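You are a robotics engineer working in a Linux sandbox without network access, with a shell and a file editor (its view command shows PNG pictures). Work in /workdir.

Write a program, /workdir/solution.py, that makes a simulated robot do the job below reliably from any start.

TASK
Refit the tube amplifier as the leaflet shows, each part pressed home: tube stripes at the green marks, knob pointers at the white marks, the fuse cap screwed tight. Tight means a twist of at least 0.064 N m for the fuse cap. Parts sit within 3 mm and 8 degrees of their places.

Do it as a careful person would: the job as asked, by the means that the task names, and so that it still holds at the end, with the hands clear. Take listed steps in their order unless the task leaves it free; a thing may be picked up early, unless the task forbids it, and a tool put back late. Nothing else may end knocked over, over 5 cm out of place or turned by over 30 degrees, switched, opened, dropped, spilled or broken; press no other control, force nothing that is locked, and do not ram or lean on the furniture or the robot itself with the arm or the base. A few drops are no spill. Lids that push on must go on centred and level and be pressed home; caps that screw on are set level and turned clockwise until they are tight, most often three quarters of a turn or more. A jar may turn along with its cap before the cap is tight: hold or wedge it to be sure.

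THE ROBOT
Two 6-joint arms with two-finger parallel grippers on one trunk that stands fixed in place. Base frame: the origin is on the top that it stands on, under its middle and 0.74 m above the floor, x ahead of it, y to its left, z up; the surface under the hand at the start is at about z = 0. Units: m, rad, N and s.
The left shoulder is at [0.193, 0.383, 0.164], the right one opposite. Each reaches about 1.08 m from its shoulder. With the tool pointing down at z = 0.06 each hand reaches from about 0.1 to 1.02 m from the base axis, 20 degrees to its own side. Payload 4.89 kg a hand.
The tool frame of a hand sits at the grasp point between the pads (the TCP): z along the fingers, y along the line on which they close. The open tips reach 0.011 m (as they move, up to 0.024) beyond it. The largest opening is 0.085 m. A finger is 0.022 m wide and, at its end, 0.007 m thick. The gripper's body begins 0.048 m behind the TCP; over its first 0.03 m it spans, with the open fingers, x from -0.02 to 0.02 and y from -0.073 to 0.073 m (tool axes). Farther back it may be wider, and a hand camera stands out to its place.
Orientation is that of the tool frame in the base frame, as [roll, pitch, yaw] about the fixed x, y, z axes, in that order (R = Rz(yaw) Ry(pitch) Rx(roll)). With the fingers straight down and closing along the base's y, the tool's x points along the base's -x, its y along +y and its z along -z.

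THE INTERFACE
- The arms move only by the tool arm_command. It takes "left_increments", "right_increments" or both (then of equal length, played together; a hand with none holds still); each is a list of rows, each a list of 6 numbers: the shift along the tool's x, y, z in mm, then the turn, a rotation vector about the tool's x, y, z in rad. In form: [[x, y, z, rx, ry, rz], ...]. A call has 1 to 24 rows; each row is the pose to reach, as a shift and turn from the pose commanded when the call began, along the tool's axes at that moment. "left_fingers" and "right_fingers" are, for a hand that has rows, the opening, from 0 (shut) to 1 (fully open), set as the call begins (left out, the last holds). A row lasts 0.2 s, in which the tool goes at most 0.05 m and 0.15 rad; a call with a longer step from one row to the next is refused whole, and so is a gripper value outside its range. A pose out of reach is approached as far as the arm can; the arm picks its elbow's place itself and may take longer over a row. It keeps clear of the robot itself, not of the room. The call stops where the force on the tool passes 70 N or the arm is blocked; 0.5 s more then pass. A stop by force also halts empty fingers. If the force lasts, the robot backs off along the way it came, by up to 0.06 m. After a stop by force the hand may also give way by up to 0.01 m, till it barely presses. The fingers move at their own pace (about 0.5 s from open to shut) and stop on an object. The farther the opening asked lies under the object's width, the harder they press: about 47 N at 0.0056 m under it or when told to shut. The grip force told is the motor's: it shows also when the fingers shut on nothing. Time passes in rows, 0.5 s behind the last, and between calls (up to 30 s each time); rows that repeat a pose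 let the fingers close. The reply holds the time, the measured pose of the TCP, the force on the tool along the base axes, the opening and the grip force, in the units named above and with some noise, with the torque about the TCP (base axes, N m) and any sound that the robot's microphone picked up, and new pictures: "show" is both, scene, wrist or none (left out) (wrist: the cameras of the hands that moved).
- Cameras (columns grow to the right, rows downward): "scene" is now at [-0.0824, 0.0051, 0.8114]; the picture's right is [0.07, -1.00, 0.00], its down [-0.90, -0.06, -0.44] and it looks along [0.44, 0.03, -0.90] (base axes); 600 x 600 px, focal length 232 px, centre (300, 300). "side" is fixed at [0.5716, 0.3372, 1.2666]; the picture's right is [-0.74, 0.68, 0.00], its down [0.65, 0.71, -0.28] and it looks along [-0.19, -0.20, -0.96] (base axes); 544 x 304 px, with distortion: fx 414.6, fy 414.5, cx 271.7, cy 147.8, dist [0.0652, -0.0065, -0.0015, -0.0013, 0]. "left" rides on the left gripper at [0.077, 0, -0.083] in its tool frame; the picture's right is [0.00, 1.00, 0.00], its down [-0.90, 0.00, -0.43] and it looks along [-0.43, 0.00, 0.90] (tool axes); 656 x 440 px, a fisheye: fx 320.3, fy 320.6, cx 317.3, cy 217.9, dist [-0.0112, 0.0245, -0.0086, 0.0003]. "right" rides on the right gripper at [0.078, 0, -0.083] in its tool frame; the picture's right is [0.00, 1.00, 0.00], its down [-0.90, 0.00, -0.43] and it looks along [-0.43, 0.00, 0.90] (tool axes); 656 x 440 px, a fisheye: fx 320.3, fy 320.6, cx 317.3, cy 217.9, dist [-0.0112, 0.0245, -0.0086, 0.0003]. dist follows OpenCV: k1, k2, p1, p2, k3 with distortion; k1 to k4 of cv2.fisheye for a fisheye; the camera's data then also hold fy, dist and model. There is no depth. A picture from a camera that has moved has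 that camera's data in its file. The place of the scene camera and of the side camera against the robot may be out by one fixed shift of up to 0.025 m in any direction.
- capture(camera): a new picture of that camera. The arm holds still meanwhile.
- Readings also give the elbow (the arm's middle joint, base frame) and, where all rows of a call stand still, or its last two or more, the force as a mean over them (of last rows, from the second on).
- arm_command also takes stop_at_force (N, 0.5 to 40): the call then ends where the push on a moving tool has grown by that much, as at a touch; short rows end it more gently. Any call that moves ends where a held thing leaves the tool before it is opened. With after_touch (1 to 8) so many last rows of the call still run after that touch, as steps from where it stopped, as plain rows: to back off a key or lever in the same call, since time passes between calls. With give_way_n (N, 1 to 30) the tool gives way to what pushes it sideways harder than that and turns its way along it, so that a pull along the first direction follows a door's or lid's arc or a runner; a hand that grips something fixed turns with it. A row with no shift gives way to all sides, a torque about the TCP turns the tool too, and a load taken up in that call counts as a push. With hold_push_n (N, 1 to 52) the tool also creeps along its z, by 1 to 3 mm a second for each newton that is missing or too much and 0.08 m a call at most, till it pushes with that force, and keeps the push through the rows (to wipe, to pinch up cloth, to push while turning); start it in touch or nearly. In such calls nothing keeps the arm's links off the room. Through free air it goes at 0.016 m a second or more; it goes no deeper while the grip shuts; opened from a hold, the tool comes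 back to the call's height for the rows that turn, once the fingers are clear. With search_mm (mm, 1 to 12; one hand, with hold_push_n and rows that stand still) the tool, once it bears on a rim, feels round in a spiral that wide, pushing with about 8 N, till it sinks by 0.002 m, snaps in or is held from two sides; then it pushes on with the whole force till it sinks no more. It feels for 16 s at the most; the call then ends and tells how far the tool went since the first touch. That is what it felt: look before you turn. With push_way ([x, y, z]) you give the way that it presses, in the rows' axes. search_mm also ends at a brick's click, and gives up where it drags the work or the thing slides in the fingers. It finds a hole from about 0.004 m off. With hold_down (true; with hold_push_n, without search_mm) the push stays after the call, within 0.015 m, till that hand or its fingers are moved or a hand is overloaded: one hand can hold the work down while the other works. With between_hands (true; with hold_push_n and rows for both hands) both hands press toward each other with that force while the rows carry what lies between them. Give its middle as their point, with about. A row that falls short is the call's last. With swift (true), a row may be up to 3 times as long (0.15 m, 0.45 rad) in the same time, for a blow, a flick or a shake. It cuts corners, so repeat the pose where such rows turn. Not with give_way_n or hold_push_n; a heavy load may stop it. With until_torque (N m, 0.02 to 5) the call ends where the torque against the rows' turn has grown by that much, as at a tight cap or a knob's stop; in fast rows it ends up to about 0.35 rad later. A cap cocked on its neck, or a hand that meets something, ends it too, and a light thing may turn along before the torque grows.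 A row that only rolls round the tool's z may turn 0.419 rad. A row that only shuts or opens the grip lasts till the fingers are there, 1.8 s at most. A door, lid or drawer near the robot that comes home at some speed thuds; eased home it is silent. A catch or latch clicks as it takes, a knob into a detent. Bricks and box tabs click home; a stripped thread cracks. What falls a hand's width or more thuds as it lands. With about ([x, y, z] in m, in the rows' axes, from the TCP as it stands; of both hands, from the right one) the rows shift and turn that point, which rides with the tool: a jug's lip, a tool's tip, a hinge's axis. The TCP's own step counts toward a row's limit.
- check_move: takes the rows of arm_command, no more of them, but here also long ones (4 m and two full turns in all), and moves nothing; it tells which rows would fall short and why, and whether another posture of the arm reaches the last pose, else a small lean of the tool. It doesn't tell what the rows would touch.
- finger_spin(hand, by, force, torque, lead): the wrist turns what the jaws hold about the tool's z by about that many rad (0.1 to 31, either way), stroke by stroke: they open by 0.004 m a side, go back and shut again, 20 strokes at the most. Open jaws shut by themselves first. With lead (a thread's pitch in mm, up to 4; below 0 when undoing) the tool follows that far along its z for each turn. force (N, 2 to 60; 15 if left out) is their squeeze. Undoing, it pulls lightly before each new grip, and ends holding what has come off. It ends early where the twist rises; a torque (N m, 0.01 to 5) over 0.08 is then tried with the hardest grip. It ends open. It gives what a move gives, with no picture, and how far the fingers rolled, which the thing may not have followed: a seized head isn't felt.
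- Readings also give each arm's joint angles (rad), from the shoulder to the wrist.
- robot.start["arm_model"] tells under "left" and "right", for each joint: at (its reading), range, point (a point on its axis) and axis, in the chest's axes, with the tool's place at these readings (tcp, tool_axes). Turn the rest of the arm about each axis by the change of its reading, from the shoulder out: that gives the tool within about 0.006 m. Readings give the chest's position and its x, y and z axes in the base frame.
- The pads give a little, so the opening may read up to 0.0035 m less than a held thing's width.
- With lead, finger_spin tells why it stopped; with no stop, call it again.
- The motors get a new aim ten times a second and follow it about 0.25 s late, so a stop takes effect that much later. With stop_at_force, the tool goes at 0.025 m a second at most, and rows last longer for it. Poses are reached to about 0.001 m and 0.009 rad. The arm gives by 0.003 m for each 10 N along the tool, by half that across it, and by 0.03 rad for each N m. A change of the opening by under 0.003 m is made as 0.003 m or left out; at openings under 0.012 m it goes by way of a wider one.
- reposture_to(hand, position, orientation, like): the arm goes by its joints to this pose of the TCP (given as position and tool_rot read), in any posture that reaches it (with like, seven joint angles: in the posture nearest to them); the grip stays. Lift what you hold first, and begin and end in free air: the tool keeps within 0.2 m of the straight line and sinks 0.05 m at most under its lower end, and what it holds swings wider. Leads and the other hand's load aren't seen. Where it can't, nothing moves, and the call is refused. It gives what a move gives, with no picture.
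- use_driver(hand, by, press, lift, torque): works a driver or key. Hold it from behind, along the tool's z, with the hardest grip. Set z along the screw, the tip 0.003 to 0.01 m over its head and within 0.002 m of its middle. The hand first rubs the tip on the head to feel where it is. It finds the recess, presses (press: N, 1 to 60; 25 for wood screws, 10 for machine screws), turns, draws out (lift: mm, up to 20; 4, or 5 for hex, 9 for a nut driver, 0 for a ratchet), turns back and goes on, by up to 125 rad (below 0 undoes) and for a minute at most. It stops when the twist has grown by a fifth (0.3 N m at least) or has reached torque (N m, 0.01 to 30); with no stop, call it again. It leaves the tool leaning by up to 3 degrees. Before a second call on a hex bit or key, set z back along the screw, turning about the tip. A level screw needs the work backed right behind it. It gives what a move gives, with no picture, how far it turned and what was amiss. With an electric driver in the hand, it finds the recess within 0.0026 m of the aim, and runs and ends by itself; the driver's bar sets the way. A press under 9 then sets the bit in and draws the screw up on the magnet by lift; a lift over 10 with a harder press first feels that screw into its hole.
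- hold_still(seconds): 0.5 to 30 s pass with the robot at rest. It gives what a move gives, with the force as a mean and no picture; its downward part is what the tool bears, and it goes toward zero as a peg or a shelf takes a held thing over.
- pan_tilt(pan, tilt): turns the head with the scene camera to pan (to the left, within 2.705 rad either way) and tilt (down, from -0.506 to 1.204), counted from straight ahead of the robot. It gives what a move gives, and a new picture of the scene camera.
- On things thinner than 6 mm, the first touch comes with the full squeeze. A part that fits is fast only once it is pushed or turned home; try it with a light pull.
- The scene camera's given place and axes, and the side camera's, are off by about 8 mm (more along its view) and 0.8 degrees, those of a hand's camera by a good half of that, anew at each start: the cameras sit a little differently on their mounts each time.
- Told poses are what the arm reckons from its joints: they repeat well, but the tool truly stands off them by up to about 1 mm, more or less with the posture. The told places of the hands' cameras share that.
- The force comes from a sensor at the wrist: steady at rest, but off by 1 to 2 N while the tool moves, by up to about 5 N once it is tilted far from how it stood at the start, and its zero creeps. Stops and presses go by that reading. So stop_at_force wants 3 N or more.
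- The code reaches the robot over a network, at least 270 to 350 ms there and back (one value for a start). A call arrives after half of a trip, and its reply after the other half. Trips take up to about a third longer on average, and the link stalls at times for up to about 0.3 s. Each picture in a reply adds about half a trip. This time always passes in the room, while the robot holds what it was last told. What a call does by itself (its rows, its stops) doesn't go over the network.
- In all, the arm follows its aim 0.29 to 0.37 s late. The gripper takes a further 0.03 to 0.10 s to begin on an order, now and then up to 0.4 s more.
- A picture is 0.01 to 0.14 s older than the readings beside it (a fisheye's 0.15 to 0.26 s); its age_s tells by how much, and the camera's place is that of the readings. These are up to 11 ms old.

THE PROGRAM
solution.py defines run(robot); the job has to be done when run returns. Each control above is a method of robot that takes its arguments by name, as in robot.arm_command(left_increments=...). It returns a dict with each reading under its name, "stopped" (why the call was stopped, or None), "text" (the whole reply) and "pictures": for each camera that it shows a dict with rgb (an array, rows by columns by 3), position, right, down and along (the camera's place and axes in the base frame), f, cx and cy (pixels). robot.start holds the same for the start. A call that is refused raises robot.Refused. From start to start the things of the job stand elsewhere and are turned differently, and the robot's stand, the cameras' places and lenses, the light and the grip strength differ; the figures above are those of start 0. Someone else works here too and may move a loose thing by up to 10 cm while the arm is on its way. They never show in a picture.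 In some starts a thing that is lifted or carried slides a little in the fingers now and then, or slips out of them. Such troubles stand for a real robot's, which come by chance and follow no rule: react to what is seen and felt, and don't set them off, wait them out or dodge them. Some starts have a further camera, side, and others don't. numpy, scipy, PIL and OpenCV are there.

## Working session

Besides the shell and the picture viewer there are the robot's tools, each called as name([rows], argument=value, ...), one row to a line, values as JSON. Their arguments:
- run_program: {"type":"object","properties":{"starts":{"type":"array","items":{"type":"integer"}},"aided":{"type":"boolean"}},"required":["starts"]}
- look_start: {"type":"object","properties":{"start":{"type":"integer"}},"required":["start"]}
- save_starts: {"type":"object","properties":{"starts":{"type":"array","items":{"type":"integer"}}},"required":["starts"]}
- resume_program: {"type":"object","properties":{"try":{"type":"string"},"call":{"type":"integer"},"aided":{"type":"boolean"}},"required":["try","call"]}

Start 0 reads:
clock: 0.0
left_position: [0.2961, 0.7704, 0.3518]
left_tool_rot: [3.141, 0.0, -3.142]
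left_ft_force: [0.0, 0.0, 0.0]
left_wrist_torque: [0.0, 0.0, 0.0]
left_grip_width: 0.0851
left_grasp_force: 0.0
left_joint angles: [-1.3, -0.216, 0.0, 1.749, 1.534, 1.571, -1.3]
left_elbow: [0.0429, 0.3301, 0.5788]
right_position: [0.4718, 0.0537, 0.2804]
right_tool_rot: [-3.141, 0.0, 3.141]
right_ft_force: [0.0, 0.0, 0.0]
right_wrist_torque: [0.0, 0.0, 0.0]
right_grip_width: 0.0851
right_grasp_force: 0.1
right_joint angles: [0.641, 0.297, 0.0, 1.396, 1.693, 1.571, 0.641]
right_elbow: [0.1549, -0.3399, 0.57]
chest position: [0.0, 0.0, 0.1638]
chest axes: [[1.0, -0.0002, 0.0], [0.0002, 1.0, 0.0], [0.0, 0.0, 1.0]]
head pan, tilt: [0.065, 1.114]
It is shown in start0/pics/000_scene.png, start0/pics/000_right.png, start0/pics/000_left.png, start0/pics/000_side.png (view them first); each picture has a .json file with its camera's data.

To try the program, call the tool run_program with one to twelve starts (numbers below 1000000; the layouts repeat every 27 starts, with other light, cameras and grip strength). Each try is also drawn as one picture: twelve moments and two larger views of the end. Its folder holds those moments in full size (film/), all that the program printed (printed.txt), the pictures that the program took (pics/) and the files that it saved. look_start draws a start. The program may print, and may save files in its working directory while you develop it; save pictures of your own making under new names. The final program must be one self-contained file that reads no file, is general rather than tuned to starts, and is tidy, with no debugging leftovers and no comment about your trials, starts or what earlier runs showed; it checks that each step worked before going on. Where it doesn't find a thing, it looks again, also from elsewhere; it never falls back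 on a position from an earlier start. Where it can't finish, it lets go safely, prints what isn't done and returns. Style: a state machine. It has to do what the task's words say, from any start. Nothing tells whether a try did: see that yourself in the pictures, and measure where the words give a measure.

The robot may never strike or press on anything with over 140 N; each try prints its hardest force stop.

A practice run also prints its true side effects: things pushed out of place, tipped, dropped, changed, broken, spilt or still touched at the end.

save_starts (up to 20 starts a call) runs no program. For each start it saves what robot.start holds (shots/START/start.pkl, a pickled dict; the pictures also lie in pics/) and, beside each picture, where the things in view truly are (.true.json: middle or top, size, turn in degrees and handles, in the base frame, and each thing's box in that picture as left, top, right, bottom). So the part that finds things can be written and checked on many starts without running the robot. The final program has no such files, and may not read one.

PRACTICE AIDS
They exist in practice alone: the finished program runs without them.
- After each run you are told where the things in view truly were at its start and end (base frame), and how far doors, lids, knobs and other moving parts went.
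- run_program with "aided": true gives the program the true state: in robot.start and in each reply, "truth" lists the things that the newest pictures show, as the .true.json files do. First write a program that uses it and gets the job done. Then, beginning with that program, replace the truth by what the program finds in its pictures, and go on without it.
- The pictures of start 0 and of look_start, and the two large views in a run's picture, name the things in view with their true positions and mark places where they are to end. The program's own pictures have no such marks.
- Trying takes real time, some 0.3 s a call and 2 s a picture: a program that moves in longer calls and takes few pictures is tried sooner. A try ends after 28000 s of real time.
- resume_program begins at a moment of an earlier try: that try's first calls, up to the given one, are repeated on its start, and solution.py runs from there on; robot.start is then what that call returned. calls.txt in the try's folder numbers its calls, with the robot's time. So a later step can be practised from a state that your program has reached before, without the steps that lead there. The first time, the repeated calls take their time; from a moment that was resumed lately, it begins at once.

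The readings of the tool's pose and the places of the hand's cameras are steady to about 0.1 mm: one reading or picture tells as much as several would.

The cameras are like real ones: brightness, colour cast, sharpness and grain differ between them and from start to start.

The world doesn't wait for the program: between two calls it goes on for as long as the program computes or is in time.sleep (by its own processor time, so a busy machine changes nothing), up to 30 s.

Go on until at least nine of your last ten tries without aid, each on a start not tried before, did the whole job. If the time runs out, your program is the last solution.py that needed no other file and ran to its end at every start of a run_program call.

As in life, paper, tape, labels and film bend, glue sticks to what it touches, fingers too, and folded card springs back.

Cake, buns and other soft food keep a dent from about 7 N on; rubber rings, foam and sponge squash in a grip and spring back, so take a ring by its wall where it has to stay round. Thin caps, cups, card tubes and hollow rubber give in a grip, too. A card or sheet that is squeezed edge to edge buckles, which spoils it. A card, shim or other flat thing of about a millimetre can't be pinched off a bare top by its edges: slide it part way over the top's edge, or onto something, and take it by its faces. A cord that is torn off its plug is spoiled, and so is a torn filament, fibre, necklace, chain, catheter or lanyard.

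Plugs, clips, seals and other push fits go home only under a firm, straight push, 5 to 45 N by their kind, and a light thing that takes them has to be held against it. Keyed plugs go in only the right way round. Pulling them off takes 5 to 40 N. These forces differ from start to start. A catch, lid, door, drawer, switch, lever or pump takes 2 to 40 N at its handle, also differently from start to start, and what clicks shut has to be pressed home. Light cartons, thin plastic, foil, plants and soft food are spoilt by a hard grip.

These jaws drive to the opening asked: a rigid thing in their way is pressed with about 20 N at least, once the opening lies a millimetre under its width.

```bash
cd /workdir; ls -laR . | head -60; for f in start0/pics/*.json; do echo $f; cat $f; echo; done; nproc; free -g; python3 -V; python3 -c "import cv2, numpy, scipy; print(cv2.__version__, numpy.__version__, scipy.__version__)"
```

```text
.:
total 16
drwxr-xr-x  4 agent agent 4096 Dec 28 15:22 .
drwxr-xr-x 22 root  root  4096 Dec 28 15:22 ..
drwxr-xr-x  2 agent agent 4096 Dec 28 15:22 pics
drwxr-xr-x  3 agent agent 4096 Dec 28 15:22 start0

./pics:
total 8
drwxr-xr-x 2 agent agent 4096 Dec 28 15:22 .
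drwxr-xr-x 4 agent agent 4096 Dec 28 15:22 ..

./start0:
total 12
drwxr-xr-x 3 agent agent 4096 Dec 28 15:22 .
drwxr-xr-x 4 agent agent 4096 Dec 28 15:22 ..
drwxr-xr-x 2 agent agent 4096 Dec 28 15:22 pics

./start0/pics:
total 1540
drwxr-xr-x 2 agent agent   4096 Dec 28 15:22 .
drwxr-xr-x 3 agent agent   4096 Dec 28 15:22 ..
-rw-r--r-- 1 agent agent    269 Jan  1  1970 000_left.json
-rw-r--r-- 1 agent agent 424143 Jan  1  1970 000_left.png
-rw-r--r-- 1 agent agent    274 Jan  1  1970 000_right.json
-rw-r--r-- 1 agent agent 393262 Jan  1  1970 000_right.png
-rw-r--r-- 1 agent agent    198 Jan  1  1970 000_scene.json
-rw-r--r-- 1 agent agent 468019 Jan  1  1970 000_scene.png
-rw-r--r-- 1 agent agent    278 Jan  1  1970 000_side.json
-rw-r--r-- 1 agent agent 257873 Jan  1  1970 000_side.png
start0/pics/000_left.json
{"position": [0.2196, 0.7706, 0.4344], "right": [-0.0008, 1.0, -0.0], "down": [0.9028, 0.0007, 0.4302], "along": [0.4302, 0.0004, -0.9028], "f": 320.3, "cx": 317.3, "cy": 217.9, "fy": 320.6, "dist": [-0.0112, 0.0245, -0.0086, 0.0003], "model": "fisheye", "age_s": 0.19}
start0/pics/000_right.json
{"position": [0.3937, 0.0529, 0.3637], "right": [-0.0005, 1.0, -0.0003], "down": [0.9028, 0.0006, 0.4302], "along": [0.4302, -0.0001, -0.9028], "f": 320.3, "cx": 317.3, "cy": 217.9, "fy": 320.6, "dist": [-0.0112, 0.0245, -0.0086, 0.0003], "model": "fisheye", "age_s": 0.244}
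start0/pics/000_scene.json
{"position": [-0.0824, 0.0051, 0.8114], "right": [0.065, -0.9979, 0.0], "down": [-0.8957, -0.0583, -0.4409], "along": [0.4399, 0.0287, -0.8976], "f": 232.3, "cx": 300.0, "cy": 300.0, "age_s": 0.099}
start0/pics/000_side.json
{"position": [0.5716, 0.3372, 1.2666], "right": [-0.7364, 0.6766, 0.0], "down": [0.6502, 0.7076, -0.2767], "along": [-0.1872, -0.2038, -0.9609], "f": 414.6, "cx": 271.7, "cy": 147.8, "fy": 414.5, "dist": [0.0652, -0.0065, -0.0015, -0.0013, 0], "model": "radial", "age_s": 0.093}
2
               total        used        free      shared  buff/cache   available
Mem:               3           0           3           0           0           3
Swap:              0           0           0
Python 3.13.15
4.12.0 2.3.5 1.16.1
```

View /workdir/start0/pics/000_scene.png

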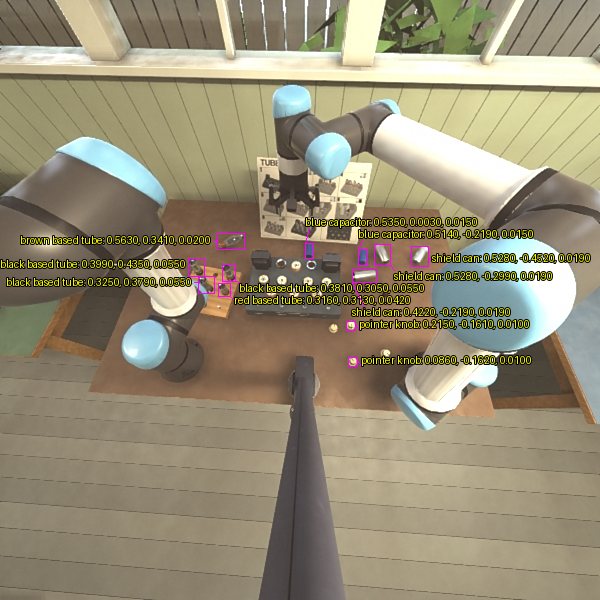

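View /workdir/start0/pics/000_right.png

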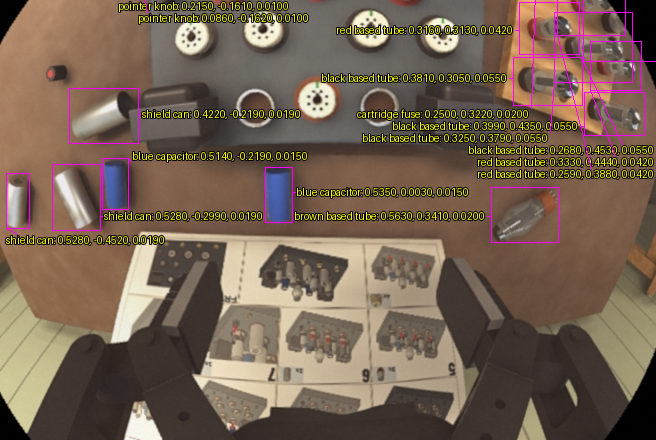

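View /workdir/start0/pics/000_left.png

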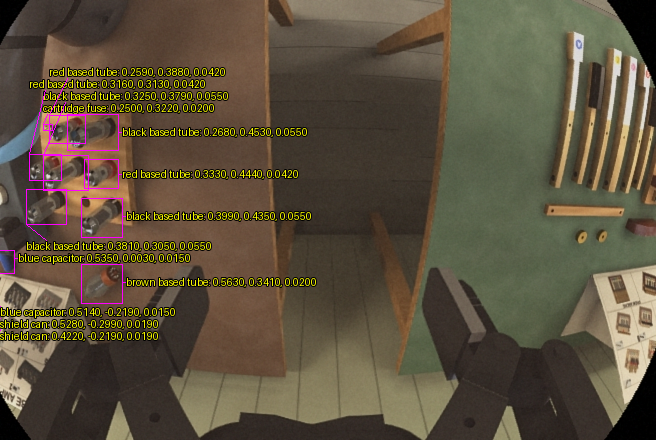

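View /workdir/start0/pics/000_side.png

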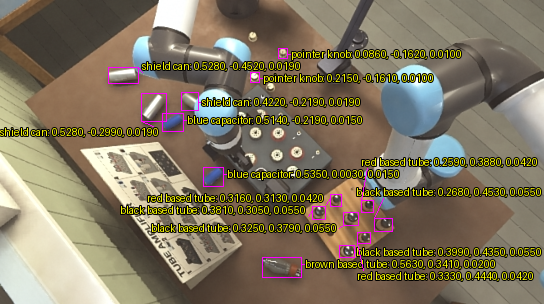

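save_starts(starts=[0,1,2,3,4,5,6,7,8,9,10,11,12,13,14,15,16,17,18,19])

```text
shots/0: start.pkl, pics/000_scene.true.json, pics/000_right.true.json, pics/000_left.true.json, pics/000_side.true.json
shots/1: start.pkl, pics/000_scene.true.json, pics/000_right.true.json, pics/000_left.true.json, pics/000_side.true.json
shots/2: start.pkl, pics/000_scene.true.json, pics/000_right.true.json, pics/000_left.true.json, pics/000_side.true.json
shots/3: start.pkl, pics/000_scene.true.json, pics/000_right.true.json, pics/000_left.true.json, pics/000_side.true.json
shots/4: start.pkl, pics/000_scene.true.json, pics/000_right.true.json, pics/000_left.true.json, pics/000_side.true.json
shots/5: start.pkl, pics/000_scene.true.json, pics/000_right.true.json, pics/000_left.true.json, pics/000_side.true.json
shots/6: start.pkl, pics/000_scene.true.json, pics/000_right.true.json, pics/000_left.true.json, pics/000_side.true.json
shots/7: start.pkl, pics/000_scene.true.json, pics/000_right.true.json, pics/000_left.true.json, pics/000_side.true.json
shots/8: start.pkl, pics/000_scene.true.json, pics/000_right.true.json, pics/000_left.true.json, pics/000_side.true.json
shots/9: start.pkl, pics/000_scene.true.json, pics/000_right.true.json, pics/000_left.true.json, pics/000_side.true.json
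shots/10: start.pkl, pics/000_scene.true.json, pics/000_right.true.json, pics/000_left.true.json, pics/000_side.true.json
shots/11: start.pkl, pics/000_scene.true.json, pics/000_right.true.json, pics/000_left.true.json, pics/000_side.true.json
shots/12: start.pkl, pics/000_scene.true.json, pics/000_right.true.json, pics/000_left.true.json, pics/000_side.true.json
shots/13: start.pkl, pics/000_scene.true.json, pics/000_right.true.json, pics/000_left.true.json, pics/000_side.true.json
shots/14: start.pkl, pics/000_scene.true.json, pics/000_right.true.json, pics/000_left.true.json, pics/000_side.true.json
shots/15: start.pkl, pics/000_scene.true.json, pics/000_right.true.json, pics/000_left.true.json, pics/000_side.true.json
shots/16: start.pkl, pics/000_scene.true.json, pics/000_right.true.json, pics/000_left.true.json, pics/000_side.true.json
shots/17: start.pkl, pics/000_scene.true.json, pics/000_right.true.json, pics/000_left.true.json, pics/000_side.true.json
shots/18: start.pkl, pics/000_scene.true.json, pics/000_right.true.json, pics/000_left.true.json, pics/000_side.true.json
shots/19: start.pkl, pics/000_scene.true.json, pics/000_right.true.json, pics/000_left.true.json, pics/000_side.true.json
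```

```bash
cd /workdir; ls -R shots/0 shots/1; cat shots/0/pics/000_scene.true.json; echo; python3 -c "
import pickle
s=pickle.load(open('shots/0/start.pkl','rb'))
for k,v in s.items():
    if k=='pictures':
        for c,p in v.items(): print(c,{a:(b.shape if hasattr(b,'shape') and a=='rgb' else b) for a,b in p.items()})
    else: print(k,v)
"
```

```text
shots/0:
pics
start.pkl

shots/0/pics:
000_left.json
000_left.png
000_left.true.json
000_right.json
000_right.png
000_right.true.json
000_scene.json
000_scene.png
000_scene.true.json
000_side.json
000_side.png
000_side.true.json

shots/1:
pics
start.pkl

shots/1/pics:
000_left.json
000_left.png
000_left.true.json
000_right.json
000_right.png
000_right.true.json
000_scene.json
000_scene.png
000_scene.true.json
000_side.json
000_side.png
000_side.true.json
{"time_s": 0.0, "things": [{"name": "cartridge fuse", "centre": [0.25, 0.322, 0.02], "size": [0.006, 0.006, 0.032], "yaw": -98.0, "tilt": 0, "foot_top_z": [0.004, 0.036]}, {"name": "brown based tube", "centre": [0.563, 0.341, 0.02], "size": [0.044, 0.044, 0.118], "yaw": 46.0, "tilt": 86, "foot_top_z": [-0.011, 0.052], "box": [217, 233, 244, 249]}, {"name": "blue capacitor", "centre": [0.514, -0.219, 0.015], "size": [0.029, 0.029, 0.06], "yaw": 169.0, "tilt": 90, "foot_top_z": [0.0, 0.029], "box": [358, 249, 367, 265]}, {"name": "blue capacitor", "centre": [0.535, 0.003, 0.015], "size": [0.029, 0.029, 0.06], "yaw": 180.0, "tilt": 90, "foot_top_z": [0.0, 0.029], "box": [305, 243, 313, 258]}, {"name": "black based tube", "centre": [0.399, 0.435, 0.055], "size": [0.032, 0.032, 0.098], "yaw": -128.0, "tilt": 0, "foot_top_z": [0.006, 0.104], "box": [188, 258, 204, 276]}, {"name": "black based tube", "centre": [0.381, 0.305, 0.055], "size": [0.032, 0.032, 0.098], "yaw": -86.0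, "tilt": 0, "foot_top_z": [0.006, 0.104], "box": [222, 264, 235, 281]}, {"name": "black based tube", "centre": [0.325, 0.379, 0.055], "size": [0.032, 0.032, 0.098], "yaw": -63.0, "tilt": 0, "foot_top_z": [0.006, 0.104], "box": [198, 276, 214, 293]}, {"name": "black based tube", "centre": [0.268, 0.453, 0.055], "size": [0.032, 0.032, 0.098], "yaw": -113.0, "tilt": 0, "foot_top_z": [0.006, 0.104]}, {"name": "red based tube", "centre": [0.333, 0.444, 0.042], "size": [0.029, 0.029, 0.072], "yaw": -73.0, "tilt": 0, "foot_top_z": [0.006, 0.078]}, {"name": "shield can", "centre": [0.528, -0.299, 0.019], "size": [0.038, 0.038, 0.082], "yaw": -165.0, "tilt": 90, "foot_top_z": [0.0, 0.038], "box": [374, 244, 390, 265]}, {"name": "red based tube", "centre": [0.316, 0.313, 0.042], "size": [0.029, 0.029, 0.072], "yaw": -133.0, "tilt": 0, "foot_top_z": [0.006, 0.078], "box": [218, 283, 230, 296]}, {"name": "shield can", "centre": [0.422, -0.219, 0.019], "size": [0.038, 0.038, 0.082], "yaw": -78.0, "tilt": 90, "foot_top_z": [0.0, 0.038], "box": [352, 269, 376, 282]}, {"name": "red based tube", "centre": [0.259, 0.388, 0.042], "size": [0.029, 0.029, 0.072], "yaw": -90.0, "tilt": 0, "foot_top_z": [0.006, 0.078]}, {"name": "shield can", "centre": [0.528, -0.452, 0.019], "size": [0.038, 0.038, 0.082], "yaw": 146.0, "tilt": 90, "foot_top_z": [0.0, 0.038], "box": [411, 246, 428, 266]}, {"name": "pointer knob", "centre": [0.215, -0.161, 0.01], "size": [0.028, 0.028, 0.019], "yaw": 94.0, "tilt": 0, "foot_top_z": [0.0, 0.019], "box": [346, 321, 355, 330]}, {"name": "pointer knob", "centre": [0.086, -0.162, 0.01], "size": [0.028, 0.028, 0.019], "yaw": -51.0, "tilt": 0, "foot_top_z": [0.0, 0.019], "box": [348, 357, 357, 366]}]}
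stopped None
text clock: 0.0
left_position: [0.2961, 0.7704, 0.3518]
left_tool_rot: [3.141, 0.0, -3.142]
left_ft_force: [0.0, 0.0, 0.0]
left_wrist_torque: [0.0, 0.0, 0.0]
left_grip_width: 0.0851
left_grasp_force: 0.0
left_joint angles: [-1.3, -0.216, 0.0, 1.749, 1.534, 1.571, -1.3]
left_elbow: [0.0429, 0.3301, 0.5788]
right_position: [0.4718, 0.0537, 0.2804]
right_tool_rot: [-3.141, 0.0, 3.141]
right_ft_force: [0.0, 0.0, 0.0]
right_wrist_torque: [0.0, 0.0, 0.0]
right_grip_width: 0.0851
right_grasp_force: 0.1
right_joint angles: [0.641, 0.297, 0.0, 1.396, 1.693, 1.571, 0.641]
right_elbow: [0.1549, -0.3399, 0.57]
chest position: [0.0, 0.0, 0.1638]
chest axes: [[1.0, -0.0002, 0.0], [0.0002, 1.0, 0.0], [0.0, 0.0, 1.0]]
head pan, tilt: [0.065, 1.114]
clock 0.0
left_position [0.2961, 0.7704, 0.3518]
left_tool_rot [3.141, 0.0, -3.142]
left_ft_force [0.0, 0.0, 0.0]
left_wrist_torque [0.0, 0.0, 0.0]
left_grip_width 0.0851
left_grasp_force 0.0
left_joint angles [-1.3, -0.216, 0.0, 1.749, 1.534, 1.571, -1.3]
left_elbow [0.0429, 0.3301, 0.5788]
right_position [0.4718, 0.0537, 0.2804]
right_tool_rot [-3.141, 0.0, 3.141]
right_ft_force [0.0, 0.0, 0.0]
right_wrist_torque [0.0, 0.0, 0.0]
right_grip_width 0.0851
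right_grasp_force 0.1
right_joint angles [0.641, 0.297, 0.0, 1.396, 1.693, 1.571, 0.641]
right_elbow [0.1549, -0.3399, 0.57]
chest position [0.0, 0.0, 0.1638]
chest axes [[1.0, -0.0002, 0.0], [0.0002, 1.0, 0.0], [0.0, 0.0, 1.0]]
head pan, tilt [0.065, 1.114]
scene {'position': array([-0.0824,  0.0051,  0.8114]), 'right': array([ 0.065 , -0.9979,  0.    ]), 'down': array([-0.8957, -0.0583, -0.4409]), 'along': array([ 0.4399,  0.0287, -0.8976]), 'f': 232.3, 'cx': 300.0, 'cy': 300.0, 'age_s': 0.099, 'rgb': (600, 600, 3)}
right {'position': array([0.3937, 0.0529, 0.3637]), 'right': array([-5.e-04,  1.e+00, -3.e-04]), 'down': array([9.028e-01, 6.000e-04, 4.302e-01]), 'along': array([ 4.302e-01, -1.000e-04, -9.028e-01]), 'f': 320.3, 'cx': 317.3, 'cy': 217.9, 'fy': 320.6, 'dist': array([-0.0112,  0.0245, -0.0086,  0.0003]), 'model': 'fisheye', 'age_s': 0.244, 'rgb': (440, 656, 3)}
left {'position': array([0.2196, 0.7706, 0.4344]), 'right': array([-8.e-04,  1.e+00, -0.e+00]), 'down': array([9.028e-01, 7.000e-04, 4.302e-01]), 'along': array([ 4.302e-01,  4.000e-04, -9.028e-01]), 'f': 320.3, 'cx': 317.3, 'cy': 217.9, 'fy': 320.6, 'dist': array([-0.0112,  0.0245, -0.0086,  0.0003]), 'model': 'fisheye', 'age_s': 0.19, 'rgb': (440, 656, 3)}
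side {'position': array([0.5716, 0.3372, 1.2666]), 'right': array([-0.7364,  0.6766,  0.    ]), 'down': array([ 0.6502,  0.7076, -0.2767]), 'along': array([-0.1872, -0.2038, -0.9609]), 'f': 414.6, 'cx': 271.7, 'cy': 147.8, 'fy': 414.5, 'dist': array([ 0.0652, -0.0065, -0.0015, -0.0013,  0.    ]), 'model': 'radial', 'age_s': 0.093, 'rgb': (304, 544, 3)}
arm_model {'left': {'at': [-1.30079, -0.21607, 0.0, 1.74952, 1.53362, 1.57062, -1.30062], 'range': [[-2.96706, 2.96706], [-1.65806, 1.95477], [0.0, 0.0], [0.03491, 2.86234], [-1.15192, 4.76475], [-2.96706, 2.96706], [-3.05433, 3.05433]], 'point': [[0.06, 0.42, 0.0], [0.193, 0.3832, 0.0], [0.193, 0.3832, 0.0], [0.0424, 0.3303, 0.4152], [0.1469, 0.7079, 0.4298], [0.2693, 0.674, 0.4298], [0.296, 0.7704, 0.3298]], 'axis': [[0.0, 0.0, -1.0], [-0.9638, 0.2667, 0.0], [0.0, 0.0, 0.0], [-0.9638, 0.2667, 0.0], [0.9638, -0.2667, 0.0], [0.2667, 0.9638, 0.0002], [-0.0003, -0.0001, 1.0]], 'slides': [False, False, False, False, False, False, False], 'tcp': [0.2961, 0.7704, 0.1878], 'tool_axes': [[-1.0, -0.0001, -0.0003], [-0.0001, 1.0, 0.0001], [0.0003, 0.0001, -1.0]]}, 'right': {'at': [0.64019, 0.29653, 0.0, 1.39661, 1.69332, 1.57097, 0.64036], 'range': [[-2.96706, 2.96706], [-1.65806, 1.95477], [0.0, 0.0], [0.03491, 2.86234], [-1.15192, 4.76475], [-2.96706, 2.96706], [-3.05433, 3.05433]], 'point': [[0.06, -0.42, 0.0], [-0.0224, -0.3093, 0.0], [-0.0224, -0.3093, 0.0], [0.1554, -0.3402, 0.4065], [0.4674, -0.1078, 0.3587], [0.3916, -0.006, 0.3587], [0.4718, 0.0537, 0.2587]], 'axis': [[0.0, 0.0, 1.0], [-0.5973, 0.802, 0.0], [0.0, 0.0, 0.0], [-0.5973, 0.802, 0.0], [0.5973, -0.802, 0.0], [-0.802, -0.5973, -0.0002], [0.0002, 0.0, -1.0]], 'slides': [False, False, False, False, False, False, False], 'tcp': [0.4718, 0.0537, 0.1166], 'tool_axes':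 [[-1.0, 0.0002, -0.0002], [0.0002, 1.0, 0.0], [0.0002, 0.0, -1.0]]}}
```

save_starts(starts=[20,21,22,23,24,25,26])

```text
shots/20: start.pkl, pics/000_scene.true.json, pics/000_right.true.json, pics/000_left.true.json, pics/000_side.true.json
shots/21: start.pkl, pics/000_scene.true.json, pics/000_right.true.json, pics/000_left.true.json, pics/000_side.true.json
shots/22: start.pkl, pics/000_scene.true.json, pics/000_right.true.json, pics/000_left.true.json, pics/000_side.true.json
shots/23: start.pkl, pics/000_scene.true.json, pics/000_right.true.json, pics/000_left.true.json, pics/000_side.true.json
shots/24: start.pkl, pics/000_scene.true.json, pics/000_right.true.json, pics/000_left.true.json, pics/000_side.true.json
shots/25: start.pkl, pics/000_scene.true.json, pics/000_right.true.json, pics/000_left.true.json, pics/000_side.true.json
shots/26: start.pkl, pics/000_scene.true.json, pics/000_right.true.json, pics/000_left.true.json, pics/000_side.true.json
```

```bash
cd /workdir; mkdir -p dev v; cat > dev/montage.py <<'E'
import sys, cv2, numpy as np
def montage(ims, cols, out, labels=None):
    h=max(i.shape[0] for i in ims); w=max(i.shape[1] for i in ims)
    rows=(len(ims)+cols-1)//cols
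    M=np.zeros((rows*h,cols*w,3),np.uint8)
    for k,i in enumerate(ims):
        r,c=divmod(k,cols); M[r*h:r*h+i.shape[0],c*w:c*w+i.shape[1]]=i
        if labels: cv2.putText(M,str(labels[k]),(c*w+3,r*h+14),0,0.5,(0,255,255),1)
    cv2.imwrite(out,M)
E
python3 -c "
import sys; sys.path.insert(0,'dev')
from montage import *
ims=[cv2.resize(cv2.imread(f'shots/{s}/pics/000_scene.png')[130:430,90:510],None,fx=1.5,fy=1.5,interpolation=cv2.INTER_CUBIC) for s in range(9)]
montage(ims,3,'v/a.png',range(9))
i=cv2.imread('shots/0/pics/000_right.png'); cv2.imwrite('v/b.png',cv2.resize(i,None,fx=2.5,fy=2.5,interpolation=cv2.INTER_CUBIC))
"; ls shots/*/pics/000_side.png | wc -l
```

```text
27
```

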